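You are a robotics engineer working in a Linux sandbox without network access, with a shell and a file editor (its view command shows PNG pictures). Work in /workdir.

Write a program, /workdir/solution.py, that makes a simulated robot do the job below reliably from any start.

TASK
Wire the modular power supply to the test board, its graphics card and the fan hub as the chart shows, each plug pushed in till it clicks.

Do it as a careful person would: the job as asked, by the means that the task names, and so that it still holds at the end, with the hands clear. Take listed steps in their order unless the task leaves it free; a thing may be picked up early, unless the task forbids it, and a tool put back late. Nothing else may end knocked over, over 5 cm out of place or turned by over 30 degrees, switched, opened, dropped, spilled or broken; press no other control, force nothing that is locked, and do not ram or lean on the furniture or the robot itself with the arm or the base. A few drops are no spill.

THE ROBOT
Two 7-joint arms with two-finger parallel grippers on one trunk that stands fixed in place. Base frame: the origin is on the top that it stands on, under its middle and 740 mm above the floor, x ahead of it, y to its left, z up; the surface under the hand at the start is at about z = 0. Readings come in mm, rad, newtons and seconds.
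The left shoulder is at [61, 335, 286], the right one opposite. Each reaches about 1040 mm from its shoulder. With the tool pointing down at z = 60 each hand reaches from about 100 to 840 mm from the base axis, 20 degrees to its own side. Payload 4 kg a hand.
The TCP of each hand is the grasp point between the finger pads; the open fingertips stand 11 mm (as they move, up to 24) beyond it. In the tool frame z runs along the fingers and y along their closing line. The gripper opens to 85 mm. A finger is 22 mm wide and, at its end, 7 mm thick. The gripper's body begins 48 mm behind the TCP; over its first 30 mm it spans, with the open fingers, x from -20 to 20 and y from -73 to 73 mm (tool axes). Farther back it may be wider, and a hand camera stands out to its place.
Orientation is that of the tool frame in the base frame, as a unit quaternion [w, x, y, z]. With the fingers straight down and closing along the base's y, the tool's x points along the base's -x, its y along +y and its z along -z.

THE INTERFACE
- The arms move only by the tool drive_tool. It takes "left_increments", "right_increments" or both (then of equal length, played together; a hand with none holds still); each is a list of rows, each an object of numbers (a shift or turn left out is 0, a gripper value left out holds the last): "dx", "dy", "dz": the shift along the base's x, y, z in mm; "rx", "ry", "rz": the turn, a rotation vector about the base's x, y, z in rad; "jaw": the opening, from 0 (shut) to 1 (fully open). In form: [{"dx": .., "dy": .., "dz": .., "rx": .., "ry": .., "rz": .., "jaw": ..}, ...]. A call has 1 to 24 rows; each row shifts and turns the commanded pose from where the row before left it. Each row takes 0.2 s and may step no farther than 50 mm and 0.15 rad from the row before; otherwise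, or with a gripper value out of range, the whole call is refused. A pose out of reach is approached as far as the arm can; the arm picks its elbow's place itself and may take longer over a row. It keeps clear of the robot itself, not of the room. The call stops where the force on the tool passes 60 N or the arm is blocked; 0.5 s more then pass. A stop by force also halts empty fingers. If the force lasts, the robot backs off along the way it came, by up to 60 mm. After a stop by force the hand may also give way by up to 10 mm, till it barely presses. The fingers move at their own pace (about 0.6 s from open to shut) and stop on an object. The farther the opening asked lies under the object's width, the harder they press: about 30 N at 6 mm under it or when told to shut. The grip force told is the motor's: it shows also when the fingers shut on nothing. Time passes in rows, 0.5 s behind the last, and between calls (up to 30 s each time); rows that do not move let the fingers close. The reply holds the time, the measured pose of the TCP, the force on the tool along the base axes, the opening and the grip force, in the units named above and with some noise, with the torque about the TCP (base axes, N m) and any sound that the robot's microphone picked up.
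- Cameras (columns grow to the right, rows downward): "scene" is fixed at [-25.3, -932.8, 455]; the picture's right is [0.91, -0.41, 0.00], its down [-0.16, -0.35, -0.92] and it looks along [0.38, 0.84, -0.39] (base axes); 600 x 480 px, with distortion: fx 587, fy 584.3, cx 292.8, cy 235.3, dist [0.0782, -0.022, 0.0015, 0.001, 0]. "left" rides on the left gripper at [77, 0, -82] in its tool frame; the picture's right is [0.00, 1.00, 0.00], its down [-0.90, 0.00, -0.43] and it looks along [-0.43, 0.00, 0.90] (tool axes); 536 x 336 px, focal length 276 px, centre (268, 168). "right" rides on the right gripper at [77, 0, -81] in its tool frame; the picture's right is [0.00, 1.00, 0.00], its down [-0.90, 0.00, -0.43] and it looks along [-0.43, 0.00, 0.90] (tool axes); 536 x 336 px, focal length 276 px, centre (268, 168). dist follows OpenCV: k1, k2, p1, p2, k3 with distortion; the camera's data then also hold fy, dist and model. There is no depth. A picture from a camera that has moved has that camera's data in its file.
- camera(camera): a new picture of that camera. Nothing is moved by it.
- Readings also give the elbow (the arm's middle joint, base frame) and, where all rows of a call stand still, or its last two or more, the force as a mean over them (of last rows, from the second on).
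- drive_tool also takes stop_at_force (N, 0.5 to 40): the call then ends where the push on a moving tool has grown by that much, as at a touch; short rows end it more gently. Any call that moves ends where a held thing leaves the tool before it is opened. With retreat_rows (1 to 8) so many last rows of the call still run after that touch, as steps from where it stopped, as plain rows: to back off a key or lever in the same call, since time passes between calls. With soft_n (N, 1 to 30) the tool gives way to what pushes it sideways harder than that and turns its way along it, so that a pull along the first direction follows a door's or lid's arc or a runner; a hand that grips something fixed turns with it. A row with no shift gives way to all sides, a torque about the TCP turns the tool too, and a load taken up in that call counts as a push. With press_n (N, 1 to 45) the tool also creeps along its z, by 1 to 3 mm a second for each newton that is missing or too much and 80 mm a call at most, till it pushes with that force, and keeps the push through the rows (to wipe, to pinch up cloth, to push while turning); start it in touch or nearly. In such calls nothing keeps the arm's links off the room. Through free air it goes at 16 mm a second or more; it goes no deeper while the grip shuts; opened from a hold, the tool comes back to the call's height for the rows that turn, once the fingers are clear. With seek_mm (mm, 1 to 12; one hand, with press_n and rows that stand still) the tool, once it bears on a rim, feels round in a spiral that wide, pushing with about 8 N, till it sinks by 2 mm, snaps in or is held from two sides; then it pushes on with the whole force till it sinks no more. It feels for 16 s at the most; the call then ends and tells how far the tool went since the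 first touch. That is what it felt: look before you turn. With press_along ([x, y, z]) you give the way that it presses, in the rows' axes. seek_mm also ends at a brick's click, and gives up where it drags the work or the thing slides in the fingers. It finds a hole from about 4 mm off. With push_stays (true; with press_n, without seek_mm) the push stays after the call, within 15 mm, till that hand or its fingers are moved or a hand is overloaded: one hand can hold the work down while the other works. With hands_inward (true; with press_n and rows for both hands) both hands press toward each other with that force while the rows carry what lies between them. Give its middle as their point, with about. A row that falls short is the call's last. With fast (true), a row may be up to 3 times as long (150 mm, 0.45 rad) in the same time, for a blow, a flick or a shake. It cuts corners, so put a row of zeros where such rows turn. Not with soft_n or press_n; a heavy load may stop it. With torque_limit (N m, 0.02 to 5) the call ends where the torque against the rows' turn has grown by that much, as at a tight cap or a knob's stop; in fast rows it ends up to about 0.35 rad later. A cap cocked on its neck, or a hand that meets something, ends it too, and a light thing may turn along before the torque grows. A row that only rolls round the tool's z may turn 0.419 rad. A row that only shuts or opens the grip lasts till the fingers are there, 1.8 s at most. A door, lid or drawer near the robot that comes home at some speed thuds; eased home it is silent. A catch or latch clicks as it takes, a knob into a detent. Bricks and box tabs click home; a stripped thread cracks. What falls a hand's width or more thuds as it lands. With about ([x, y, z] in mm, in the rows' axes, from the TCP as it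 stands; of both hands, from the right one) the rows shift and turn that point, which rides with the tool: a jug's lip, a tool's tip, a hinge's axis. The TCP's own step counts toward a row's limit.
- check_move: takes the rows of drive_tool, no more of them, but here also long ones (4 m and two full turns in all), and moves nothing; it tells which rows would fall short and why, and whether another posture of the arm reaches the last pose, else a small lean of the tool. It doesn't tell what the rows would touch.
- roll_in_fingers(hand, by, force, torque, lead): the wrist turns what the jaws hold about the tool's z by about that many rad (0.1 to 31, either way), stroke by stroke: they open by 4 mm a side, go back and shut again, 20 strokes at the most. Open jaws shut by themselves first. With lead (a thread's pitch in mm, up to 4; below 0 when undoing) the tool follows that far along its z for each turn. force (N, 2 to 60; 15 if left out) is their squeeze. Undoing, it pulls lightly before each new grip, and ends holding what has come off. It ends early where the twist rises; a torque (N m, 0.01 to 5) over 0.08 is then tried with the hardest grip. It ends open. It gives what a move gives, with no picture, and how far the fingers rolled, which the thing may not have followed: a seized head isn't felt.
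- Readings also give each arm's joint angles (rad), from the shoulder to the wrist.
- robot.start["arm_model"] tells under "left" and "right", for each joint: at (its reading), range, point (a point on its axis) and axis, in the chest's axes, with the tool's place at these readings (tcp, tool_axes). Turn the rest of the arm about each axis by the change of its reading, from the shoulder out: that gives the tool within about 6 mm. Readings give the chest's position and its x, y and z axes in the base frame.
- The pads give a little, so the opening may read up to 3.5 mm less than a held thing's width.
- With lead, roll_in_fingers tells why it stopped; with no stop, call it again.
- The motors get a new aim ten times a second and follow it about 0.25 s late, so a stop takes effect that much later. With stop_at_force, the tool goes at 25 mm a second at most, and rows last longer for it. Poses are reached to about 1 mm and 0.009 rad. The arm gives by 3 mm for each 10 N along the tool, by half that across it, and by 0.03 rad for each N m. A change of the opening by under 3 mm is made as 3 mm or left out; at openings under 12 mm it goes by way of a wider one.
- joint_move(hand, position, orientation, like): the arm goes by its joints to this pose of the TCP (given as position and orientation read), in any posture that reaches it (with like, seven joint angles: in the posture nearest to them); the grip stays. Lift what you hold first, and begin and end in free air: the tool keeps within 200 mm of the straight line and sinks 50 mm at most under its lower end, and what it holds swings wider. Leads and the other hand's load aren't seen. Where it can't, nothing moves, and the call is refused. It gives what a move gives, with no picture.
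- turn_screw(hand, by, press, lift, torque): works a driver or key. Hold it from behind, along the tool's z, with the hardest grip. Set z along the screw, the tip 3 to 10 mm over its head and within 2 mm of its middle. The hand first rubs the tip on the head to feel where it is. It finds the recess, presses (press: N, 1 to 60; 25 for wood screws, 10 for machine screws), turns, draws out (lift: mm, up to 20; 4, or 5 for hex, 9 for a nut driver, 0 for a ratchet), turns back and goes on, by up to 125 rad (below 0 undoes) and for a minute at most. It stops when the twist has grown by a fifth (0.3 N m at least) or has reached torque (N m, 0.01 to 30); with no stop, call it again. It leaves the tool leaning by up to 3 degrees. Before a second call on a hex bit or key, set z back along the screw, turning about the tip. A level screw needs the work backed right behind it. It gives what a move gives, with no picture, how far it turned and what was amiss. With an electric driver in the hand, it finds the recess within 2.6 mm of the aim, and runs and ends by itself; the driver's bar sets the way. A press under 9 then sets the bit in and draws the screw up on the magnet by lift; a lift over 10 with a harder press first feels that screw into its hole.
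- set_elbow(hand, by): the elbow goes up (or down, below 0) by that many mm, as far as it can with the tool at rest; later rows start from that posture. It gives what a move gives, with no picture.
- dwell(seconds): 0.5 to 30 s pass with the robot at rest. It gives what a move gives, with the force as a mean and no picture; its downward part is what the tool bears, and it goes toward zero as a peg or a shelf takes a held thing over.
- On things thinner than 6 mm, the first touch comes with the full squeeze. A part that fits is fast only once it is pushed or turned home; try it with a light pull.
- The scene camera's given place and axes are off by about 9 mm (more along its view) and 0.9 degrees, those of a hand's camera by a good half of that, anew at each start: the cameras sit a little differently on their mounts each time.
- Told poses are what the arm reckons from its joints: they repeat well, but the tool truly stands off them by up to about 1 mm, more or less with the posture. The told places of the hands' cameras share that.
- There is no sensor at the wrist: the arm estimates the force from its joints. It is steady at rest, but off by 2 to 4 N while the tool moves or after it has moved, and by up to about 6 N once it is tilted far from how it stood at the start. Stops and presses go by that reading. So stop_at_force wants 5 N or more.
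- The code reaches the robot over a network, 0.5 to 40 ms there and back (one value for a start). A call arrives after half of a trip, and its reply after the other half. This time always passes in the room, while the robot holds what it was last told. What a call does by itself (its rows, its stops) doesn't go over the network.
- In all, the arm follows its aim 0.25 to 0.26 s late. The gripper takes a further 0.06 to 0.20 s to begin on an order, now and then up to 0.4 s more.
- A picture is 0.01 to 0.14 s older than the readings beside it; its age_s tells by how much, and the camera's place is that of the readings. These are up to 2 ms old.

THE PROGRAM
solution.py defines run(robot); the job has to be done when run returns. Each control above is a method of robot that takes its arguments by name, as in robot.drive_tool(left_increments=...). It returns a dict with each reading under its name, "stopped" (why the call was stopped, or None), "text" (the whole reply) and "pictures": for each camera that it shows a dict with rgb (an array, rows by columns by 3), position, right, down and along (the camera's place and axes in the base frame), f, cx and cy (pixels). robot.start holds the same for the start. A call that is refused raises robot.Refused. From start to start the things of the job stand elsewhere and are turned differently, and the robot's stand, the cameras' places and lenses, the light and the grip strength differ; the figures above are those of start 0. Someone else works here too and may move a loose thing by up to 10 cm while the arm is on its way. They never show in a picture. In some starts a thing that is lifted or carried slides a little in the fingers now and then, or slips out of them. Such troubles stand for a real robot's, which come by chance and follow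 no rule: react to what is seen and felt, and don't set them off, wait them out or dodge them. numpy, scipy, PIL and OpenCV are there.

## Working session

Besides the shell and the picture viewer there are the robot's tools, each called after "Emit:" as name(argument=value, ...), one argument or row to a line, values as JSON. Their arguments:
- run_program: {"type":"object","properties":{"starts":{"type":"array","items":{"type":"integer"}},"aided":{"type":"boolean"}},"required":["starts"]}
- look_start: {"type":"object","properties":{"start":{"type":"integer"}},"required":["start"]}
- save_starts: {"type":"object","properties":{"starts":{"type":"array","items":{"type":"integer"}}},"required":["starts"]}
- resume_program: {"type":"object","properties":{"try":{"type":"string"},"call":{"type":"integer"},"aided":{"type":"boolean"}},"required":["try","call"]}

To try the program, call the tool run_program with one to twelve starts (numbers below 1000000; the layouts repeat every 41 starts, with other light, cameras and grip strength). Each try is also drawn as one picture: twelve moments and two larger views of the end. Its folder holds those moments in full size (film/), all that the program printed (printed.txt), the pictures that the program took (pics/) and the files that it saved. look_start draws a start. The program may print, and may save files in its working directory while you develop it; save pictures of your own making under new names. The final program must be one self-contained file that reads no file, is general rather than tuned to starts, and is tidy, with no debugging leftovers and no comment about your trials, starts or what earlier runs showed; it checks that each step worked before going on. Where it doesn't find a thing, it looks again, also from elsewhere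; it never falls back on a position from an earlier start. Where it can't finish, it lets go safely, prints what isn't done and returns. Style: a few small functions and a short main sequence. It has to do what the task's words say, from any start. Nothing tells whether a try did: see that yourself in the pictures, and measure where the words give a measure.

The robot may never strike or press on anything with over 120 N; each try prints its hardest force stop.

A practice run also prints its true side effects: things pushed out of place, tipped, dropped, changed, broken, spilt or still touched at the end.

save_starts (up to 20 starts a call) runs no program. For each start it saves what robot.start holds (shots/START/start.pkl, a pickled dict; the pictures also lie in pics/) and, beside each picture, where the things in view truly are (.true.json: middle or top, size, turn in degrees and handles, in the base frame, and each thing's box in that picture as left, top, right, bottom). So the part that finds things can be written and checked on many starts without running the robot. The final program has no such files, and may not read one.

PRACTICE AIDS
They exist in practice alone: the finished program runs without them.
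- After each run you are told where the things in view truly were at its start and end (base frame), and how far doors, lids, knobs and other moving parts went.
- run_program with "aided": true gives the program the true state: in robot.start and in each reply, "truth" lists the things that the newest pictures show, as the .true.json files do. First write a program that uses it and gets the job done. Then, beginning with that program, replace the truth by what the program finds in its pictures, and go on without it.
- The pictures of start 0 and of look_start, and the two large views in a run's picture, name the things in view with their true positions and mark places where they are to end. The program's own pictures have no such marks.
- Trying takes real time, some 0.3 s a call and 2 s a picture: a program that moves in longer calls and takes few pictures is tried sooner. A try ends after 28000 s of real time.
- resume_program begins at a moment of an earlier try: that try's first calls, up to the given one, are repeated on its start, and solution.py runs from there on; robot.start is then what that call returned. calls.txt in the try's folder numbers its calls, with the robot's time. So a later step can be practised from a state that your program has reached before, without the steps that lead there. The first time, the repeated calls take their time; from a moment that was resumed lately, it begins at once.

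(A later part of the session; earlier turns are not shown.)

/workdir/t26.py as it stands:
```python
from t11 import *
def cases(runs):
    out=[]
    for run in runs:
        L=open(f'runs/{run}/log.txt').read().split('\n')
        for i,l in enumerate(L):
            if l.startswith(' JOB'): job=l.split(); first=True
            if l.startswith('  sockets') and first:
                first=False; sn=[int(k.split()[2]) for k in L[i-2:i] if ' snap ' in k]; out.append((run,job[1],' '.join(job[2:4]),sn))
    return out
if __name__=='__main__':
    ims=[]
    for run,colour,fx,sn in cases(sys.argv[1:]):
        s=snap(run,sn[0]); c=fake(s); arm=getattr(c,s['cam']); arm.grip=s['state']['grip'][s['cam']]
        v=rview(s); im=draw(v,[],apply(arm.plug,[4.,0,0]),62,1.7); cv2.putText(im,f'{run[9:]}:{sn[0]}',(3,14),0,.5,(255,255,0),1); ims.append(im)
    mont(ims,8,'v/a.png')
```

```bash
cd /workdir && cat p5_cell.py; cat lib.py sub.py b.sh lg2.sh at.sh; ls runs; ls
```

```text
# ---------------------------------------------------------------- the work cell

UP = (0, 0, 1)
SURROUNDINGS = {(name, colour): Shape(carried(inv(T), fixture.parts), 2, 35 if name == 'test board' else 45)
                for name, fixture in FIXTURES.items() for colour, T in fixture.sockets.items()}


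class Cell:
    """The robot and what it knows of the things around it."""

    def __init__(self, robot):
        self.robot, self.last, self.sounds = robot, robot.start, []
        self.things, self.seated, self.keep_out = {}, {}, [(pose(), UNSEEN)]
        self.left, self.right = self.arms = Arm(self, 'left'), Arm(self, 'right')

    def call(self, what, **arguments):
        try:
            self.last = getattr(self.robot, what)(**arguments)
        except self.robot.Refused as reason:
            raise Trouble(f'a move was refused: {reason}')
        self.sounds.append(str(self.last.get('heard', '')))
        return self.last

    def heard(self, sound, since):
        return any(sound in sounds for sounds in self.sounds[since:])

    def known(self, arms=None, fixtures=True):
        """The poses and boxes of what the cameras are expected to show."""
        hands = [(arm.tool, hand_parts(arm.width)) for arm in arms or self.arms]
        return hands + [*self.seated.values()] + [*self.things.values()] * fixtures

    def clearance(self, points, table=True):
        """The distance from points to the table, the things on it and the robot's mast."""
        x, y, z = np.moveaxis(points, -1, 0)
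        mast = np.stack([40 - 0.35 * (np.clip(z, 100, 700) - 100), 0 * y, np.minimum(z, 700)], -1)
        gaps = np.minimum(z if table else np.inf, norm(points - mast, axis=-1) - 45)
        for T, parts in [*self.things.values(), *self.seated.values(), *self.keep_out]:
            gaps = np.minimum(gaps, parts_gap(points @ inv(T)[:3, :3].T + inv(T)[:3, 3], parts))
        return gaps

    def hidden(self, point, eyes, arm):
        """From which eyes a known thing or the arm's hand covers the point."""
        ways = (eyes - point).astype('f')
        return np.any([ray_hits(apply(inv(T), point), ways @ T[:3, :3], part) < 1 for T, parts in self.known([arm]) for part in parts], 0)

    def take_turn(self, point):
        """The arm on the side of a point, with the other one out of its way."""
        arm = self.left if point[1] > 0 else self.right
        arm.other.retire()
        return arm

    def socket(self, job):
        return self.things[job.fixture][0] @ FIXTURES[job.fixture].sockets[job.colour]


def parts_gap(points, parts):
    low, high = np.array([(part.low, part.high) for part in parts], 'f').transpose(1, 2, 0)
    out = [np.maximum(low[k] - points[..., k, None].astype('f'), points[..., k, None].astype('f') - high[k]) for k in range(3)]
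    return (np.sqrt(sum(np.maximum(k, 0) ** 2 for k in out)) + np.minimum(np.maximum(np.maximum(out[0], out[1]), out[2]), 0)).min(-1)


def quality(shape, views, T):
    """The shares of a shape's edges and colours that the views bear out."""
    edges, colours, rims, faces = sum(view.score(shape, T[None, None], 0) for view in views).ravel()
    return edges / (rims + 20), colours / (faces + 20)


def calibrate(arm, targets):
    """Takes pictures from above, and finds from them the colour of the mat and, by the fingers, how the camera truly sits."""
    shots = [(arm.look(np.array(target), 400, UP), arm.tool) for target in targets]
    arm.tint = np.median([mat_tint(view.picture['rgb']) for view, _ in shots], 0)
    seeds = nudge(random.normal(size=(400, 6)) * [4, 4, 6, 0, 0, 0], np.zeros(3))
    fingers, _ = fit(Shape(pads(arm.width), 2), [View(view.picture, arm.lens, arm.tint) for view, _ in shots], seeds,
                     [1, 1, 1, 0.2, 0.2, 0.2], fading(1.5, 24), straying(pose(), [6, 6, 6, 0.4, 0.4, 0.4]))
    arm.lens = inv(fingers[0]) @ arm.lens
    return [View(view.picture, tool @ arm.lens, arm.tint, [(tool, hand_parts(85))]) for view, tool in shots]


def survey(cell):
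    """Finds the fixtures and the chart from above, and gives each arm a place to wait at."""
    views = [view for arm in cell.arms for view in calibrate(arm, [(300, 130 * arm.side, 0), (380, 220 * arm.side, 0), (300, 330 * arm.side, 0)])]
    shape, grid = Shape(BENCH, 20), np.mgrid[280:700:25, -400:150:25, 0:1].reshape(3, -1).T
    bench = fit(shape, views, pose(grid), [1, 1, 0, 0, 0, 0.3], fading(12, 12), most=4)[0][0]
    print('bench', six(bench), np.round(quality(shape, views, bench), 2))  # dbg
    if quality(shape, views, bench)[1] < 0.2:
        raise Trouble('the power supply and the test board were not found')
    seeds = bench @ nudge(random.uniform(-1, 1, (1500, 6)) * [60, 70, 0, 0, 0, 12] + [0, 305, 0, 0, 0, 0], np.zeros(3))
    chart = fit(Shape(CHART_FOOT, 8), views, seeds, [1, 3, 0, 0, 0, 0.4], fading(6, 12), most=6)[0][0]
    cell.things = {name: (bench @ fixture.place, fixture.parts) for name, fixture in FIXTURES.items()}
    cell.things['chart'], cell.keep_out = (chart @ CHART_LEAN, CHART), [(bench, WALLS)]
    for arm in cell.arms:
        waits = [arm.plan([pose([250, y * arm.side, 400], turn('ZY', 0, 180))]) for y in (430, 400)]
        arm.rest = min(waits, key=lambda wait: wait[0])[1][0]
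        arm.retire()


def measure_fixture(cell, job):
    """Looks at the job's socket from close by and corrects the pose of its fixture. Returns the views."""
    socket, (T, parts) = cell.socket(job), cell.things[job.fixture]
    arm, shape = cell.take_turn(socket[:3, 3]), Shape(parts, 2 if job.fixture == 'fan hub' else 5)
    ways = unit(UP - 1.3 * socket[:3, 0]) + [(0, -0.35, 0), (0, 0.35, 0)] - 0.5 * socket[2, 0] * socket[:3, 2]
    shots = [(arm.look(socket[:3, 3], 170, way), cell.known(fixtures=False)) for way in ways]
    views = [view.among(rest) for view, rest in shots]
    seeds = T @ nudge(random.normal(size=(100, 6)) * [4, 4, 0, 0, 0, 0.5], np.zeros(3))
    found = fit(shape, views, seeds, [1, 1, 0, 0, 0, 0.3], fading(2, 14), straying(T, [4, 4, 1, 1, 1, 0.4]), most=4)[0][0]
    print(' fixture', job.fixture, six(found), six(inv(T) @ found), np.round(quality(shape, views, found), 2))  # dbg
    cell.things[job.fixture] = found, parts
    return [view.among(rest + [*cell.things.values()]) for view, rest in shots]


def locate_socket(job, arm, view):
    """Where the job's socket appears to be in a view, in which the arm holds a plug before it."""
    socket = arm.cell.socket(job)
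    view = view.among(arm.cell.known(fixtures=False) + [(arm.plug, plug_parts(job.colour))])
    seeds = socket @ pose(random.normal(size=(150, 3)) * 2)
    return fit(SURROUNDINGS[job.fixture, job.colour], [view], seeds, [1, 1, 1, 0, 0, 0], fading(1, 10), straying(socket, [1.5] * 6), most=3)[0][0]
import pickle, glob, time, sys
for _p in ('p1_head.py','p2_arm.py','p3_vision.py','p4_things.py','p5_cell.py','p6_plugs.py','p7_plan.py','p8_act.py'):
    try: exec(open('/workdir/'+_p).read())
    except FileNotFoundError: pass
from mont import mont
np.set_printoptions(suppress=True, precision=2, linewidth=200)
def snap(run, n):
    return pickle.load(open(glob.glob(f'/workdir/runs/{run}/snap_{n:03d}.pkl' if isinstance(n,int) else f'/workdir/runs/{run}/snap_{n}.pkl')[0], 'rb'))
def tool_of(s, cam=None):
    cam=cam or s['cam']; r=s['reading']
    return pose(r[cam+'_position'], Rot.from_quat(np.roll(r[cam+'_orientation'],-1)).as_matrix())
def six(T): return np.r_[T[:3,3], np.degrees(Rot.from_matrix(T[:3,:3]).as_rotvec())]
def project(view,P):
    q=apply(inv(view.camera),np.atleast_2d(P)); return q[:,:2]/q[:,2:]*view.focus+view.centre
def draw(view, items, centre=None, half=60, s=4, gamma=0.7, hw=None):
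    """items: (shape, T[, colour])"""
    c=project(view, centre)[0] if centre is not None else np.array(view.centre)
    hw=hw or half
    M=np.array([[s,0,(hw-c[0])*s],[0,s,(half-c[1])*s]],float)
    im=cv2.warpAffine(view.picture['rgb'],M,(int(2*hw*s),int(2*half*s)),flags=cv2.INTER_CUBIC)
    im=(255*(im/255.)**gamma).astype(np.uint8)
    for it in items:
        sh,T=it[:2]; col=it[2] if len(it)>2 else (0,255,0)
        f=sh.facing(apply(inv(T),view.camera[:3,3])[None])[0]
        m=(f>0.02)&(sh.areas==0)
        for p in project(view,apply(T,sh.points[m])):
            q=(M@np.r_[p,1]).round().astype(int)
            if abs(q).max()<1e4: cv2.circle(im,tuple(int(k) for k in q),1,col,-1)
    return im
ST=[0,3,5,9,12,14,17,20,21,25,26,38]
def calib(snaps):
    views=[View(s['pic'],inv(tool_of(s))@told(s['pic']),(0,0)) for s in snaps]
    w=snaps[0]['reading'][snaps[0]['cam']+'_width']
    seeds=nudge(random.normal(size=(400,6))*[4,4,6,0,0,0],np.zeros(3))
    P,W=fit(Shape(pads(w),2.),views,seeds,[1,1,1,.2,.2,.2],fading(1.5,24),straying(np.eye(4),[6,6,6,.4,.4,.4]))
    return inv(views[0].camera)@inv(P[0])@views[0].camera
def truth_pose(t):
    R=turn('z',t['yaw']+90); return pose(np.array(t['centre'])+R@[9,0,-2],R)
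def mkview(s,M,tint,known=()):
    return View(s['pic'],told(s['pic'])@M,tint,[(tool_of(s,c),hand_parts(s['reading'][c+'_width'])) for c in ('left','right')]+list(known))
def snaps(run):
    return [pickle.load(open(f,'rb')) for f in sorted(glob.glob(f'/workdir/runs/{run}/snap_[0-9]*.pkl'))]
def tags(run):
    d={}
    for l in open(f'/workdir/runs/{run}/log.txt'):
        if l.startswith(' TAG'): d.setdefault(l.split()[1],[]).append(int(l.split()[2]))
    return d
RUNS=["014_start3","015_start9","015_start12","015_start17","015_start25"]
def tune(parts, obs, step=1., rng=2., rounds=2, skip=(), sym=()):
    """obs: list of (view, T). coordinate search on the bounds of each box"""
    def score(ps):
        sh=Shape(ps,step); return sum(v.score(sh,T[None,None],0.15)[0].item() for v,T in obs)
    for r in range(rounds):
        for i,p in enumerate(parts):
            for side in ('low','high'):
                for k in range(3):
                    if (i,side,k) in skip: continue
                    a=getattr(p,side); x0=a[k]; ds=np.linspace(-rng,rng,9)/(1+r*1.5); sc=[]
                    for d in ds:
                        a[k]=x0+d; sc.append(score(parts) if (p.high>p.low).all() else -1e9)
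                    a[k]=x0+ds[np.argmax(np.array(sc)-1e-3*abs(ds)*sc[4])]
    for p in parts: print(p.colour,np.c_[p.low,p.high].round(1).tolist())
class FakeCell(Cell):
    def __init__(self, things): self.things=things
def rview(s, state=None):
    st=state or s['state']; T=tool_of(s)
    return View(s['pic'],T@st['lens'][s['cam']],st['tint'][s['cam']],[t for n,t in st['things'].items() if n not in('unseen','walls')]+list(st.get('seated',{}).values())+[(tool_of(s,c),hand_parts(s['reading'][c+'_width'])) for c in ('left','right')])
def note(*a): pass
six=lambda T: np.r_[T[:3,3], np.degrees(Rot.from_matrix(T[:3,:3]).as_rotvec())]
def sub(path, pairs):
    s=open(path).read()
    for a,b in pairs:
        if isinstance(a,tuple):
            i=s.index(a[0]); j=s.index(a[1],i) if a[1] else len(s); s=s[:i]+b+s[j:]
        else:
            assert a in s,(path,a); s=s.replace(a,b)
    open(path,'w').write(s)
./mk.sh p1_head.py p2_arm.py p3_vision.py p4_things.py p5_cell.py p6_plugs.py p7_plan.py p8_act.py "$@" dbg.py
#!/bin/bash
grep -E '^ (pick|depth|laid|JOB|handover|hop|wedge)|^  (ready|in sock)|^[a-zA-Z]|'"'pop" runs/$1/log.txt | sed -E 's/^  ready [a-z]+ \[[^]]*\] \[[^]]*\] +\| truth-est/  rdy/; s/ z \[.*//; s/^ +(#[0-9]+).*pop.*/ POP\1/; s/ +/ /g; s/(pick [a-z]+ [a-z]+ [a-z]+ -?[0-9]+ -?[0-9]+) \[.*\]/\1/; s/(handover [0-9]+) .*/\1/; s/(hop .*) \[.*/\1/; s/ yaw / y/; s/ tilt / t/' | awk '/^ JOB/{printf "\n"; next} {printf "%s |", substr($0,1,70)}'; echo
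#!/bin/bash
# at.sh RUN "JOB text" from-pattern [to-pattern] [width]
awk -v j=" JOB $2" 'index($0,j)==1{f=1;next} /^ JOB/{f=0} f' runs/$1/log.txt | grep -v '^  option' | sed -n "/$3/,/${4:-NEVER}/p" | sed -E "s/, 'press_along': \[[^]]*\]//; s/stopped in row ([0-9]+) \((left|right) hand\): /STOP\1 /; s/the force on the tool changed by as much as was asked[^{]*/touch/; s/^ +//; s/, /,/g; s/ T \[[^]]*\]//; s/ q \[[^]]*\]//; s/'//g; s/ +/ /g; s/stop_at_force/saf/" | cut -c1-${5:-150}
002_start1
004_start10
005_start10
006_start10
007_start10
008_start10
009_start10
010_start10
011_start10
012_start0
012_start12
012_start14
012_start17
012_start20
012_start21
012_start25
012_start26
012_start3
012_start38
012_start5
012_start9
013_start3
014_start3
015_start12
015_start17
015_start25
015_start26
015_start9
016_start10
016_start17
016_start3
017_start10
017_start17
017_start3
017_start9
018_start3
019_start10
019_start17
019_start3
019_start9
020_start10
021_start17
022_start17
at.sh
b.sh
base.py
cal012.pkl
cal1.py
cal10r.npy
cal2.py
dbg.py
e_close.py
e_survey.py
fix012.pkl
g2.py
geo.py
lay.py
layout.pkl
lg.sh
lg2.sh
lib.py
mk.sh
mont.py
motion.py
ms.py
old
old1
old2
ov.py
p1_head.py
p2_arm.py
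p3_vision.py
p4_things.py
p5_cell.py
p6_plugs.py
p7_plan.py
p8_act.py
pics
runs
seg.sh
shots
sift.pkl
solution.py
start0
sub.py
t1.py
t10.py
t11.py
t12.py
t13.py
t14.py
t15.py
t16.py
t17.py
t18.py
t19.py
t2.py
t20.py
t21.py
t22.py
t23.py
t24.py
t25.py
t26.py
t27.py
t3.py
t4.py
t5.py
t6.py
t7.py
t8.py
t9.py
t_col.py
v
x1.py
```

View /workdir/start0/pics/000_scene.png

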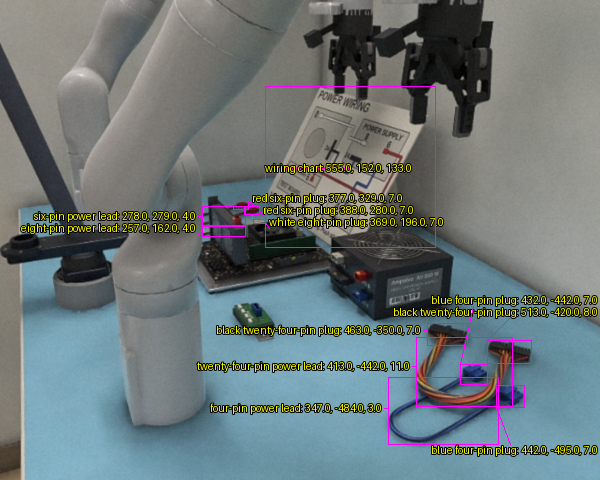

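```bash
cd /workdir && ls runs/019_start3 | head -20; ls runs/019_start3/film; for s in 3 9 10 17; do echo == $s; ./lg2.sh 019_start$s; done; cat mk.sh ms.py ov.py t11.py
```

```text
calls.pkl
calls.txt
film
film.png
log.txt
notes.pkl
pics
printed.txt
snap_000.pkl
snap_001.pkl
snap_002.pkl
snap_003.pkl
snap_004.pkl
snap_005.pkl
snap_006.pkl
snap_007.pkl
snap_008.pkl
snap_009.pkl
snap_010.pkl
snap_011.pkl
00_0s.png
01_71s.png
02_179s.png
03_342s.png
04_664s.png
05_924s.png
06_1263s.png
07_1740s.png
08_2373s.png
09_2771s.png
10_3246s.png
11_3692s.png
== 3
bench [461.9 -92.8 0. 0. 0. 0.9] [0.32 0.46] |
 pick socket right body 0 -14 39 | rdy [1.2 1.4 3.2] y0.0 t83 | hop 0 0 -0.1 -0.1 | hop 0 1.8 -0.2 0.4 | hop 0 -1.8 0.2 0.2 | rdy [-6.9 1.7 2.2] y0.0 t85 | hop 0 0 -0.4 -0.2 | hop 0 3.2 -0.3 -0.3 | hop 0 -3.2 -0.2 0.1 | hop 1.6 0 -0.2 0.0 | hop -1.6 0 -0.5 -0.6 | rdy [28.6 3.8 -2.9] y2.0 t98 | hop 0 0 -26.0 -25.7 | hop 1.5 2 -25.6 -25.4 | hop -1.5 -2 -25.5 -25.5 | hop 1.5 -2 -25.9 -25.8 | hop -1.5 2 -25.8 -25.6 |bla-p: the plug did not find the socket |
 in socket? -0.72 [-0. 0.4 -1.3 -0.5 4.9 0.1] | pick socket right body 10 -17 23 | rdy [ 1.1 1.8 -0. ] y0.0 t95 | hop 0 0 1.0 1.9 | depth 9.1 True |ok bla-p |
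 pick table right body 0 -6 96 |bla-t: the plug must be taken anew | laid [ 317.5 -256.8 28.5 -28.5 11.7 -46.3] |
 in socket? -0.52 [-1. -0.3 1.4 -0.1 2.8 0.1] | pick table left body 10 -10 109 |bla-t: the plug must be taken anew | POP#403 | laid [ 415.7 -268. 20.5 10.1 -8.2 -25.2] |
 in socket? -0.67 [ 0.6 0.6 0.7 -0. -2.6 -0. ] | pick socket left body 60 -20 73 | rdy [ 1.5 -0.1 2.2] y270.0 t4 | hop 0 0 -4.7 -2.5 | hop 0 1.8 -5.2 -2.8 | hop 0 -1.8 -3.2 0.6 | rdy [-29.8 -1.5 -11.4] y-89.0 t24 | hop 0 0 8.4 18.4 | depth -100 False | wedge [11.1 24.2] False |bla-t: the plug did not click |
 pick socket right body -10 -12 53 | rdy [ 9. -0.3 -1.3] y1.0 t88 | hop 0 0 -3.2 -3.2 | hop 0 1.8 -3.3 -3.3 | hop 0 -1.8 -3.3 -3.3 | rdy [12.4 -0.2 -2.3] y3.0 t84 | hop 0 0 -7.3 -7.3 | hop 0 3.2 -6.6 -6.6 | hop 0 -3.2 -5.8 -5.8 | hop 1.6 0 -5.5 -5.5 | hop -1.6 0 -5.3 -5.3 | rdy [13.8 0.8 -2.7] y2.0 t89 | hop 0 0 -7.9 -7.9 | hop 1.5 2 -6.7 -6.7 | hop -1.5 -2 -6.5 -6.5 | hop 1.5 -2 -6.8 -6.8 | POP#699 | hop -1.5 2 -9.8 -9.8 |blu-p: the plug did not find the socket | laid [ 326.5 -303.1 14.2 -6.4 -3.2 6.4] |
 in socket? -0.84 [0.4 1.3 0.7 0.1 2.8 0.4] | pick socket left body -10 -12 42 | rdy [-1. 1.1 -0.3] y0.0 t87 | hop 0 0 1.2 5.2 | depth 9.2 True |ok blu-p |
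 pick socket right body 40 -14 61 |blu-f: the jaws missed the plug |
 in socket? -0.88 [-1.8 -1.1 -0.4 0.5 0.4 0.7] | pick socket right body 50 -21 64 |blu-f: the jaws missed the plug |
 in socket? -0.89 [-2.3 0.8 -0.3 -1.1 2.7 0.3] | pick socket left body 50 -21 51 | rdy [-4.5 0.7 -0.5] y0.0 t7 | hop 0 0 2.9 6.2 | depth 11.8 True |ok blu-f |
 pick handover left nose 0 13 42 | handover 20 | rdy [-3.8 0.3 -0.5] y1.0 t10 | hop 0 0 -1.7 -1.4 | hop 0 1.8 -2.3 -1.6 | hop 0 -1.8 -2.4 -1.3 | rdy [-9.9 1.2 7.8] y1.0 t22 | hop 0 0 -6.3 -100 | hop 0 3.2 5.6 8.3 | depth 8.5 False | wedge [ 5.2 13.7] False |whi-t: the plug did not click |
 in socket? -0.76 [-9.7 -0.1 -0.1 -0.4 -1.7 -0.7] | pick handover right flat 10 10 65 | handover 20 | rdy [ 0. -0.3 -0.4] y1.0 t1 | hop 0 0 2.1 4.9 | depth 9.7 True |ok whi-t |
whi-p: no loose white plug was found |
whi-p: no loose white plug was found |
whi-p: no loose white plug was found |
 pick handover left nose 0 13 76 | handover 19 | rdy [-2.4 1.4 2.1] y180.0 t2 | hop 0 0 3.0 3.6 | depth 9.8 True |ok red-t |
 pick table left body -180 -11 131 |red-p: the plug must be taken anew | laid [ 341.6 341.1 17.3 -86. -103.7 55.2] |
 in socket? -0.87 [ 0.2 0.7 -0.2 -0.3 2.6 0.9] | pick lead left lead 30 -50 101 | handover 31 | rdy [1.5 1.2 1. ] y-2.0 t88 | hop 0 0 -0.8 0.8 | hop 0 1.8 0.0 3.9 | depth 7.6 True |ok red-p |
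== 9
bench [ 419.5 -194.8 0. 0. 0. -0.3] [0.27 0.51] |
 pick socket left body -10 -11 52 | rdy [1.1 0.6 0.7] y0.0 t87 | hop 0 0 -5.2 -5.2 | hop 0 1.8 -5.3 -4.9 | hop 0 -1.8 -4.8 -4.8 | rdy [9.2 1. 4.4] y-2.0 t92 | hop 0 0 -4.8 -4.8 | hop 0 3.2 -4.6 -4.7 | hop 0 -3.2 -4.6 -4.5 | hop 1.6 0 -4.8 -4.7 | hop -1.6 0 -4.6 -4.5 | rdy [ 4. 1.2 -0.9] y-1.0 t94 | hop 0 0 -6.4 -6.0 | hop 1.5 2 -6.7 -6.3 | hop -1.5 -2 -6.4 -6.3 | hop 1.5 -2 -6.5 -6.3 | hop -1.5 2 -6.3 -5.9 |bla-p: the plug did not find the socket | laid [ 388.3 -387.8 26.5 -41.1 6.3 19. ] |
 in socket? -0.69 [-0.4 0.3 -0.4 -0.3 1.6 -0.6] | pick socket right body 0 -14 52 | rdy [ 0.6 -0.9 1.9] y0.0 t88 | hop 0 0 -1.2 2.4 | depth 7.8 True |ok bla-p |
 pick table left body 10 -7 100 |bla-t: the plug must be taken anew | laid [ 351.1 -347.4 39.1 -41.2 -16.5 9.9] |
 in socket? -0.59 [-1.3 0.5 1.2 -0.4 2.6 -0.2] | pick socket left body 60 -20 74 |bla-t: the left arm did not get there: None |
 in socket? -0.5 [ 0.1 0.7 1.5 -0.5 4.8 -0.1] | pick socket left body 70 -19 81 |bla-t: something is in the way of the left hand |
 pick socket right body -10 -12 51 | rdy [ 6.7 -1.3 -1. ] y-1.0 t90 | hop 0 0 -6.1 -6.0 | hop 0 1.8 -6.0 -5.9 | hop 0 -1.8 -5.9 -5.9 | rdy [12. -0.2 -2.7] y1.0 t91 | hop 0 0 -6.7 -7.1 | hop 0 3.2 -7.3 -7.7 | hop 0 -3.2 -7.6 -7.6 | hop 1.6 0 -7.5 -7.7 | hop -1.6 0 -7.4 -7.3 | rdy [ 14. -1.1 -19.1] y5.0 t92 | hop 0 0 -100 -100 | hop 1.5 2 -100 -100 | hop -1.5 -2 -100 -100 | hop 1.5 -2 -100 -100 | hop -1.5 2 -100 -100 |blu-p: the plug did not find the socket | laid [ 379.8 -397.9 31.8 20. 5.1 12.3] |
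 in socket? -0.91 [-0.2 1.8 0.4 -0.5 2.7 0.4] | pick socket right body -10 -12 52 | rdy [ 0.8 -1.1 0.2] y0.0 t89 | hop 0 0 -2.7 5.3 | depth 6.5 False | wedge [ 7.5 20.3] False |blu-p: the plug did not click |
 in socket? 0.05 [-0.2 0.9 -0.2 -0.1 -4. 2. ] | pick socket left body 0 -16 17 | rdy [0.2 0.5 1.4] y-1.0 t93 | hop 0 0 1.2 3.8 | depth 8.9 True |ok blu-p |
 pick handover right nose 0 13 66 | handover 22 | rdy [ 1.2 0.2 -1.4] y1.0 t1 | hop 0 0 2.3 4.3 | depth 9.7 True |ok blu-f |
whi-t: no loose white plug was found |
 pick handover right nose 0 13 61 | handover 23 | rdy [-2. 0.3 0.7] y-1.0 t2 | hop 0 0 2.9 4.2 | depth 10.0 True |ok whi-t |
 pick socket left body -20 -7 60 | rdy [-1. 0.6 3.4] y-2.0 t81 | hop 0 0 1.8 2.7 | depth 3.3 False | wedge [-4.6 -0.9] False |whi-p: the plug did not click |
 in socket? 0.99 [-6.5 0.4 -0.2 -0.2 -4.7 0.4] | pick socket right body -10 -11 11 | rdy [1.2 1.1 0.1] y-1.0 t88 | hop 0 0 0.7 0.7 | hop 0 1.8 -3.0 -2.8 | hop 0 -1.8 5.9 6.0 | depth 6.5 False | wedge [11.8 22.2] False |whi-p: the plug did not click |
 in socket? 0.92 [ 0.2 1.3 -0.7 0.4 -0.1 -0.1] | pick socket right body -20 -8 21 |whi-p: the jaws missed the plug |
 pick socket right body 70 -24 68 |red-t: something is in the way of the right hand |
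 in socket? -0.84 [-0.6 -0.1 -0.6 -0.1 -0.8 0.2] | pick handover left nose 0 13 70 | handover 20 | rdy [-1.9 0.1 0.2] y181.0 t1 | hop 0 0 4.2 7.5 | depth 7.5 True |ok red-t |
 pick lead right lead 0 -63 108 |red-p: the plug must be taken anew | laid [321.9 234.3 18.1 23.8 -1.9 95.1] |
 in socket? -0.89 [ 0.1 -1.7 0.2 0.6 -1.6 1.4] | pick lead left lead 0 -43 101 | handover 25 | rdy [-0.6 -0.5 -3.1] y180.0 t90 | hop 0 0 0.4 0.3 | hop 0 1.8 0.3 0.3 | hop 0 -1.8 -0.4 -0.3 | rdy [12.4 1.2 -1.4] y183.0 t99 | hop 0 0 -11.7 -11.7 | hop 0 3.2 -11.5 -11.6 | hop 0 -3.2 -11.6 -11.6 | hop 1.6 0 -11.5 -11.6 | hop -1.6 0 -11.6 -11.5 | rdy [11.9 -1.6 -6.5] y185.0 t102 | hop 0 0 -4.1 -4.1 | hop 1.5 2 -100 -100 | hop -1.5 -2 -100 -100 | hop 1.5 -2 -100 -100 | hop -1.5 2 5.2 5.5 | depth 5.8 False | wedge [28.1 35.8] False |red-p: the plug did not click |
 in socket? -0.81 [0.7 0.6 0.1 0.2 0. 0.3] | pick handover right nose -140 26 52 | handover 33 | rdy [ 6.2 -0.8 -1.1] y0.0 t87 | hop 0 0 -4.4 -4.3 | hop 0 1.8 -4.3 -4.2 | hop 0 -1.8 -4.1 -1.5 | rdy [22.1 0.9 -8.6] y2.0 t86 | hop 0 0 -100 -100 | hop 0 3.2 -100 -100 | hop 0 -3.2 -100 -100 | hop 1.6 0 -100 -100 | hop -1.6 0 -100 -100 | rdy [20.6 3.9 -9.5] y1.0 t85 | hop 0 0 -100 -100 | hop 1.5 2 -100 -100 | hop -1.5 -2 -100 -100 | hop 1.5 -2 -100 -100 | hop -1.5 2 -100 -100 |red-p: the plug did not find the socket |
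== 10
bench [ 510.7 -143.3 0. 0. 0. 0.3] [0.42 0.46] |
 pick socket right body 0 -14 32 | rdy [ 3.3 -2.4 0. ] y1.0 t88 | hop 0 0 -0.6 0.8 | hop 0 1.8 -3.0 -2.8 | hop 0 -1.8 -1.0 -0.2 | rdy [-1.6 -3.3 2. ] y1.0 t96 | hop 0 0 1.1 2.6 | depth 6.1 False | wedge [0.4 5.2] True |ok bla-p |
 pick socket left body 60 -21 56 | rdy [-6.9 1.7 2.4] y-89.0 t13 | hop 0 0 3.0 4.0 | depth 7.4 False | wedge [ 5.1 19.1] False |bla-t: the plug did not click |
bla-t: the left arm did not get there: stopped (left hand): the arm wa |
 in socket? -0.48 [-1.8 0.6 2. 0.1 1.5 -0.1] |bla-t: no hand can get at the black plug |
 pick socket right body 0 -14 44 | rdy [ 6.3 -0.3 -2.9] y1.0 t92 | hop 0 0 -2.7 -2.7 | hop 0 1.8 -2.7 -2.7 | hop 0 -1.8 -2.8 -2.8 | rdy [ 9.9 -0.1 1. ] y-1.0 t90 | hop 0 0 -1.7 -1.7 | POP#416 | hop 0 3.2 -9.4 -9.4 | hop 0 -3.2 -9.1 -9.1 | hop 1.6 0 -9.1 -9.1 | hop -1.6 0 -7.0 -7.0 | rdy [12.1 1.6 -1.7] y3.0 t88 | hop 0 0 -9.5 -9.5 | hop 1.5 2 -9.6 -9.6 | hop -1.5 -2 -9.5 -9.5 | hop 1.5 -2 -9.3 -9.3 | hop -1.5 2 -9.6 -9.6 |blu-p: the plug did not find the socket | laid [ 333.4 -284.7 14.1 7.6 13.3 -32.8] |
 in socket? -0.88 [ 0.8 1. 1. -0.6 5.3 -0.4] | pick socket left body 10 -18 32 | rdy [0.3 0.5 0.7] y0.0 t90 | hop 0 0 1.1 2.7 | depth 7.8 True |ok blu-p |
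 pick socket left body 50 -21 44 | rdy [ 1.4 -0.1 0.5] y0.0 t2 | hop 0 0 1.8 1.9 | depth 8.6 True |ok blu-f |
 pick handover left nose 0 13 48 | handover 20 | rdy [-2.8 1.5 4.5] y1.0 t7 | hop 0 0 0.7 0.8 | hop 0 1.8 0.5 4.5 | depth 9.4 True |ok whi-t |
 pick socket left body 0 -14 57 | rdy [ 0.7 -0.1 3. ] y-1.0 t84 | hop 0 0 2.7 3.3 | depth 7.3 False | wedge [-0.6 6.3] False |whi-p: the plug did not click |
 in socket? 0.87 [-5.6 0.2 1.1 -0.3 -4.5 1. ] | pick socket right body 0 -14 11 | rdy [ 0. -0.9 0.7] y-2.0 t89 | hop 0 0 1.3 2.4 | depth 4.1 False | wedge [-1.7 3. ] False |whi-p: the plug did not click |
 in socket? 0.89 [-6.8 0.7 -0.2 0.1 -5.2 -0.3] | pick socket right body -10 -11 15 | rdy [ 8.2 -1.7 -3.6] y0.0 t91 | hop 0 0 -6.3 -5.9 | hop 0 1.8 -5.6 -5.5 | hop 0 -1.8 -5.5 -5.5 | rdy [ 9.5 -2.7 -8.9] y3.0 t96 | hop 0 0 -100 -100 | hop 0 3.2 -100 -100 | hop 0 -3.2 -100 -100 | hop 1.6 0 -100 -100 | hop -1.6 0 -100 -100 | rdy [ -1.4 -4.1 -11.4] y4.0 t49 | hop 0 0 -100 -100 | hop 1.5 2 -100 -100 | hop -1.5 -2 -100 -100 | hop 1.5 -2 -100 -100 | hop -1.5 2 -100 -100 |whi-p: the plug did not find the socket | laid [187.7 151. 17.3 -1.4 -12.7 -77.2] |
 pick handover left nose 0 13 72 | handover 21 |red-t: the left arm did not get there: None | laid [406.3 275.1 16.8 -64.3 8.7 128.3] |
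 in socket? -0.89 [-0.2 -1.3 0.2 0.6 -1. -0. ] | pick socket left body 120 -24 56 |red-t: the plug is no longer there |
 in socket? -0.9 [ 0.1 -0.1 -0.1 -0.7 1.6 -0.1] | pick handover left nose 20 7 73 | handover 18 | rdy [ 1.6 1.9 -4.4] y179.0 t3 | hop 0 0 -0.3 3.3 | depth 7.7 True |ok red-t |
 pick lead right lead 30 -64 93 | handover 19 | rdy [-1.4 1. 0.5] y-1.0 t87 | hop 0 0 1.5 2.7 | depth 5.0 False | wedge [0.8 5.5] False |ok red-p |
== 17
bench [ 515.9 -142.7 0. 0. 0. 0.6] [0.28 0.54] |
 pick socket left body 0 -14 30 | rdy [-0.6 -2. 2.9] y-1.0 t88 | hop 0 0 0.6 0.6 | hop 0 1.8 0.0 2.7 | depth 6.0 False | wedge [-0.7 1.3] False |ok bla-p |
 pick socket left body 60 -20 53 | rdy [ 1. 0.8 -1.1] y-90.0 t1 | hop 0 0 -3.5 -3.7 | hop 0 1.8 -3.7 -3.2 | hop 0 -1.8 -3.2 -3.3 | rdy [-3.6 0.4 -3.8] y267.0 t3 | hop 0 0 -3.2 -2.4 | hop 0 3.2 -1.9 -0.8 | hop 0 -3.2 6.7 6.6 | depth 6.9 False | wedge [11.2 24.4] False |bla-t: the plug did not click |
 in socket? -0.56 [-8.4 0. -1.1 0.3 2.4 0.1] | pick socket left body 70 -22 79 |bla-t: the jaws missed the plug |
 in socket? -0.56 [-1.3 0.6 1.8 0.2 3.3 -0.4] |bla-t: no loose black plug was found |
 pick socket right body 0 -14 46 | rdy [ 1.2 1.2 -1.3] y0.0 t87 | hop 0 0 -1.2 -1.2 | hop 0 1.8 0.8 2.2 | depth 8.0 True |ok blu-p |
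 pick socket left body 50 -21 46 | rdy [ 0.1 -1. 1.6] y0.0 t4 | hop 0 0 0.8 1.9 | depth 3.9 False | wedge [11.4 25. ] False |blu-f: the plug did not click |
 in socket? -0.88 [-2.1 -0.8 0.1 -1.1 2.3 1.2] |blu-f: no loose blue plug was found |
 in socket? -0.71 [-1. -1. -0.1 -0.2 -2.5 1.1] |blu-f: no loose blue plug was found |
 pick handover right nose 10 11 52 | handover 21 | rdy [-3.8 -1. -3.2] y0.0 t2 | hop 0 0 -2.6 -2.5 | hop 0 1.8 -3.0 -3.0 | hop 0 -1.8 -1.8 0.7 | rdy [-3.5 -0. -0.5] y2.0 t13 | hop 0 0 3.1 3.2 | depth 4.7 False | wedge [-5.4 -1.9] False |whi-t: the plug did not click |
 in socket? -0.78 [-0.8 0.6 -0.4 -0.1 -1.3 -0.4] | pick handover left flat 10 10 81 |whi-t: something is in the way of the left hand |
 in socket? -0.8 [-5.7 0.6 -1. -0.4 3.1 0.3] | pick handover right nose 30 4 82 | handover 22 | rdy [ 8.7 1.3 -10.9] y24.0 t3 | hop 0 0 4.3 4.3 |whi-t: the plug slipped out of the fingers |
whi-p: no loose white plug was found |
whi-p: no loose white plug was found |
whi-p: no loose white plug was found |
 pick handover left nose 0 13 63 | handover 19 | rdy [ 0.9 -0.6 1.3] y179.0 t1 | hop 0 0 1.3 3.4 | depth 7.9 True |ok red-t |
 pick handover right nose 150 5 111 |red-p: the plug must be taken anew | laid [176.2 260.3 33.1 -67.9 -37.5 95.1] |
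 in socket? -0.78 [-0.6 0.3 -0.5 0.6 -1.7 -0.4] | pick handover right flat 20 8 98 | handover 25 | rdy [-3.4 2.4 -4.1] y0.0 t88 | hop 0 0 2.3 3.9 | depth 10.0 True |ok red-p |
#!/bin/bash
cat "$@" > solution.py
import sys
exec(open('/workdir/lib.py').read())
run=sys.argv[1]; ns=eval(sys.argv[2]); cols=int(sys.argv[3]); sc=float(sys.argv[4]) if len(sys.argv)>4 else 1
ims=[]
for n in ns:
    im=(255*(snap(run,n)['pic']['rgb']/255.)**0.75).astype(np.uint8); im=cv2.resize(im,None,fx=sc,fy=sc,interpolation=cv2.INTER_AREA)
    cv2.putText(im,str(n),(3,14),0,.5,(255,255,0),1); ims.append(im)
mont(ims,cols,'/workdir/v/a.png')
# ov.py RUN "[snaps]" cols [half] [scale]: crops round the latest refit/plug estimate with overlay
import sys
exec(open('/workdir/lib.py').read())
run=sys.argv[1]; ns=eval(sys.argv[2]); cols=int(sys.argv[3]); half=int(sys.argv[4]) if len(sys.argv)>4 else 60; s=float(sys.argv[5]) if len(sys.argv)>5 else 3
N=pickle.load(open(f'runs/{run}/notes.pkl','rb')); ims=[]
for n in ns:
    k=next(k for k in N if k[0]>=n and k[1] in('refit','plug')); sn=snap(run,n); v=rview(sn)
    im=draw(v,[(PLUGS[k[2]],k[3])] if len(sys.argv)<=6 else [],apply(k[3],[-3.,0,0]),half,s); cv2.putText(im,str(n),(3,14),0,.5,(255,255,0),1); ims.append(im)
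mont(ims,cols,'/workdir/v/a.png')
from lib import *
def fake(s):
    c=Cell.__new__(Cell); c.last=dict(s['reading']); st=s['state']; th=st['things']
    if 'seated' in st: c.things,c.seated,c.keep_out=dict(th),dict(st['seated']),list(st['keep_out'])
    else:
        c.things={k:v for k,v in th.items() if isinstance(k,str) and k!='walls'}; c.seated={k:v for k,v in th.items() if isinstance(k,tuple)}; c.keep_out=[th['walls']]
        if len(c.seated)>=2: c.keep_out.append((th['power supply'][0],BLACK_LOOP))
    c.last['pictures']={n:dict(position=[0,0,0],right=[1,0,0],down=[0,1,0],along=[0,0,1]) for n in ('left','right')}
    c.left,c.right=c.arms=Arm(c,'left'),Arm(c,'right')
    for a in c.arms:
        a.lens=st['lens'][a.name]; a.tint=st['tint'][a.name]
        a.rest=st['rest'][a.name] if 'rest' in st else np.array([.8,-.3,.5,2,.1,1.4,2.7] if a.side>0 else [-1.4,.6,-2.3,2,.4,1.6,2.2])
    for a in c.arms:
        if 'seated' not in st: a.rest=min([a.plan([pose([250,y*a.side,400],turn('ZY',0,180))]) for y in (430,400)],key=lambda w:w[0])[1][0]
    return c
def fakejob(c,colour,fixture):
    j=Record(colour=colour,fixture=fixture,tried=[],home=np.array([330.,-300 if colour in('black','blue') else 300,0])); j.socket=c.socket(j)
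    j.anchor=next((T for (_,k),(T,_) in c.seated.items() if k==colour),None); j.takes=best_grips(c,GRIPS[colour,'body'],j.socket); return j
```

```bash
cd /workdir && grep -l seek_mm runs/*/log.txt runs/*/printed.txt 2>/dev/null; grep -h seek_mm runs/*/log.txt | cut -c1-420 | head -30; cat x1.py; cat t27.py
```

```text
runs/016_start3/log.txt
runs/017_start10/log.txt
runs/017_start17/log.txt
runs/017_start9/log.txt
    #94 dr l 153.2 [349.8, -56.2, 41.6] F [-6.1, -0.5, -0.2] T [-0.06, 0.24, -0.32] w 52.8 36.7 {'press_n': 14, 'press_along': [1.0, 0.0, 0.0], 'seek_mm': 4}  {'the left tool went since the first touch': [3.6, 1.3, 2.4]}
    #215 dr r 346.9 [360.6, -132.5, 55.6] F [0.5, -1.1, -1.1] T [0.2, 0.07, -0.16] w 22.8 36.4 {'press_n': 14, 'press_along': [1.0, 0.0, 0.0], 'seek_mm': 4} stopped in row 5 (right hand): it sank and bears again, or is held from two sides; the commanded pose is now t {'the right tool went since the first touch': [2.3, -1.9, 1.4]}
    #863 dr r 1493.3 [451.5, 114.0, 69.9] F [2.5, 0.0, 5.9] T [0.08, 0.03, -0.05] w 18.9 40.9 {'press_n': 14, 'press_along': [0.0, -0.0, -1.0], 'seek_mm': 4}  {'the right tool went since the first touch': [-2.3, -2.5, -2.5]}
    #999 dr r 1724.2 [471.8, 119.3, 65.8] F [0.3, -0.4, 1.7] T [0.12, 0.25, -0.02] w 18.9 40.9 {'press_n': 14, 'press_along': [0.0, -0.0, -1.0], 'seek_mm': 4} stopped in row 5 (right hand): it sank and bears again, or is held from two sides; the commanded pose is now t {'the right tool went since the first touch': [2.0, 1.5, -4.5]}
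    #1098 dr r 1884.5 [472.6, 119.0, 101.6] F [-8.5, -2.6, 9.3] T [-0.2, 0.45, 0.11] w 18.9 40.8 {'press_n': 14, 'press_along': [0.0, -0.0, -1.0], 'seek_mm': 4}  {'the right tool went since the first touch': [0.9, 0.7, -0.1], 'stops so far': '1, the hardest at 70 N'}
    #81 dr r 138.6 [408.2, -109.3, 46.2] F [-0.8, -1.6, 0.9] T [0.0, 0.05, -0.18] w 52.3 32.7 {'press_n': 14, 'press_along': [1.0, -0.0, 0.0], 'seek_mm': 4} stopped in row 5 (right hand): it sank and bears again, or is held from two sides; the commanded pose is now t {'the right tool went since the first touch': [3.9, -0.3, -3.4]}
    #221 dr l 394.7 [396.9, -23.8, 56.7] F [1.0, 0.2, -0.5] T [0.04, 0.14, 0.06] w 52.3 32.7 {'press_n': 14, 'press_along': [0.0, -0.0, -1.0], 'seek_mm': 4} stopped in row 5 (left hand): it sank and bears again, or is held from two sides; the commanded pose is now th {'the left tool went since the first touch': [-0.6, 3.6, -3.3], 'stops so far': 1}
    #385 dr l 652.3 [300.1, -140.5, 60.5] F [0.5, 4.0, 9.0] T [0.0, 0.59, -0.2] w 22.6 32.4 {'press_n': 14, 'press_along': [0.0, 0.0, -1.0], 'seek_mm': 4}  {'the left tool went since the first touch': [-0.9, 4.2, -5.6], 'stops so far': '7, the hardest at 77 N'}
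    #845 dr r 1459.6 [459.6, 114.2, 61.5] F [0.2, -1.4, 1.4] T [0.19, 0.16, -0.23] w 18.7 32.1 {'press_n': 14, 'press_along': [0.0, 0.0, -1.0], 'seek_mm': 4} stopped in row 5 (right hand): it sank and bears again, or is held from two sides; the commanded pose is now t {'the right tool went since the first touch': [0.8, -3.1, -9.0], 'heard': 'snap', 'stops so far': '7, the hardest at 77 N'}
    #906 dr l 1563.3 [410.9, -111.4, 89.0] F [-0.3, 3.1, -0.7] T [-0.36, 0.27, 0.15] w 18.7 32.9 {'press_n': 14, 'press_along': [1.0, -0.0, 0.0], 'seek_mm': 4} stopped in row 5 (left hand): it sank and bears again, or is held from two sides; the commanded pose is now th {'the left tool went since the first touch': [2.0, 0.0, 1.8], 'stops so far': '7, the hardest at 77 N'}
    #1018 dr r 1752.6 [302.4, 8.7, 147.5] F [-0.5, -1.8, 1.0] T [0.14, 0.08, -0.25] w 14.4 32.9 {'press_n': 14, 'press_along': [-0.0, -0.0, -1.0], 'seek_mm': 4} stopped in row 5 (right hand): it sank and bears again, or is held from two sides; the commanded pose is now t {'the right tool went since the first touch': [-0.8, -3.5, -6.6], 'stops so far': '7, the hardest at 77 N'}
    #1011 dr l 1784.0 [318.1, -156.5, 86.1] F [0.5, 0.5, 0.4] T [0.11, 0.03, 0.04] w 18.7 30.7 {'press_n': 14, 'press_along': [1.0, -0.01, 0.0], 'seek_mm': 4} stopped in row 5 (left hand): it sank and bears again, or is held from two sides; the commanded pose is now th {'the left tool went since the first touch': [2.6, 1.5, 2.0]}
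import numpy as np
def run(robot):
    h='left'; r=robot.start; p0=np.array(r[h+'_position'])
    def d(rows,**k):
        nonlocal r
        r=robot.drive_tool(left_increments=rows,**k); return np.array(r[h+'_position'])-p0
    def to(p,n,**k):
        m=(p0+p-np.array(r[h+'_position']))/n
        return d([dict(dx=m[0],dy=m[1],dz=m[2])]*n,**k)
    for z in (-4,-2,4,0,2,2,3):
        to([-3,0,z],1,stop_at_force=15); a=to([10,0,z],12,stop_at_force=6); out=[a.round(1)]
        for y in (2.5,-5,2.5):
            out.append(d([dict(dy=y/2)]*2+[{}],press_n=10,press_along=[1,0,0]).round(1)); out.append(round(r[h+'_contact_force'][1]))
        print(z,*out,'travel',round(out[1][1]-out[3][1],1),r.get('heard',''),r['t'])
        d([dict(dx=-2)]*3); to([-3,0,z],1)
from t26 import *
def vlean(grip):
    eye=apply(grip.pose,[77.,0,-82]); return np.degrees(np.arctan2(-eye[0],eye[2]))%360
def two(colour,views,P,doubt):
    shape=PLUGS[colour]; out=[]
    for d in (np.array([.6,.6,.6,1,1,1]),doubt):
        seeds=P@nudge(random.normal(size=(600,6))*d*np.linspace(0,2,600)[:,None],HEART)
        T,w=fit(shape,views,seeds,np.minimum(d,[1,1,1,4,4,3]),fading(max(.8,d[2]/3),12),straying(P,d),most=8)
        sc=sum(v.score(shape,T[:1,None],0) for v in views).ravel()
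        out.append((T[0],w[0],sc))
    return out
if __name__=='__main__':
  for run,colour,fx,sn in cases(sys.argv[1:]):
    s=snap(run,sn[0]); c=fake(s); arm=getattr(c,s['cam']); arm.grip=s['state']['grip'][s['cam']]
    vl=vlean(arm.grip)
    if not (5<vl<68 or 112<vl<175): continue
    v=rview(s); P=arm.plug
    t=min([t for t in s['truth'] if t['name'].startswith(colour) and 'plug' in t['name']],key=lambda t:norm(t['centre']-P[:3,3]))
    err=lambda T:((t['centre']-apply(T,[-8.8,0,1.8]))@T[:3,:3]).round().astype(int)
    txt=f"{run[9:]:>2}:{sn[0]:<3} {colour[:3]}-{fx[0]} v{vl:3.0f} {err(P)} t{t['tilt']}"
    for slip in ([0,0,0,0,0,0],[0,0,4,0,0,0],[4,0,0,0,0,0],[0,0,0,0,15,0]):
        Q=P@nudge(np.array(slip,float),np.array([-7.,0,0]))
        (T0,w0,s0),(T1,w1,s1)=two(colour,[v],Q,np.array([3,.7,3,1.5,8,1.5]))
        txt+=f" | {w0:3.0f}>{w1:3.0f} {err(T1)} p{six(inv(P)@T1)[4]:+.0f}"
    print(txt.replace('  ',' '),flush=True)
```

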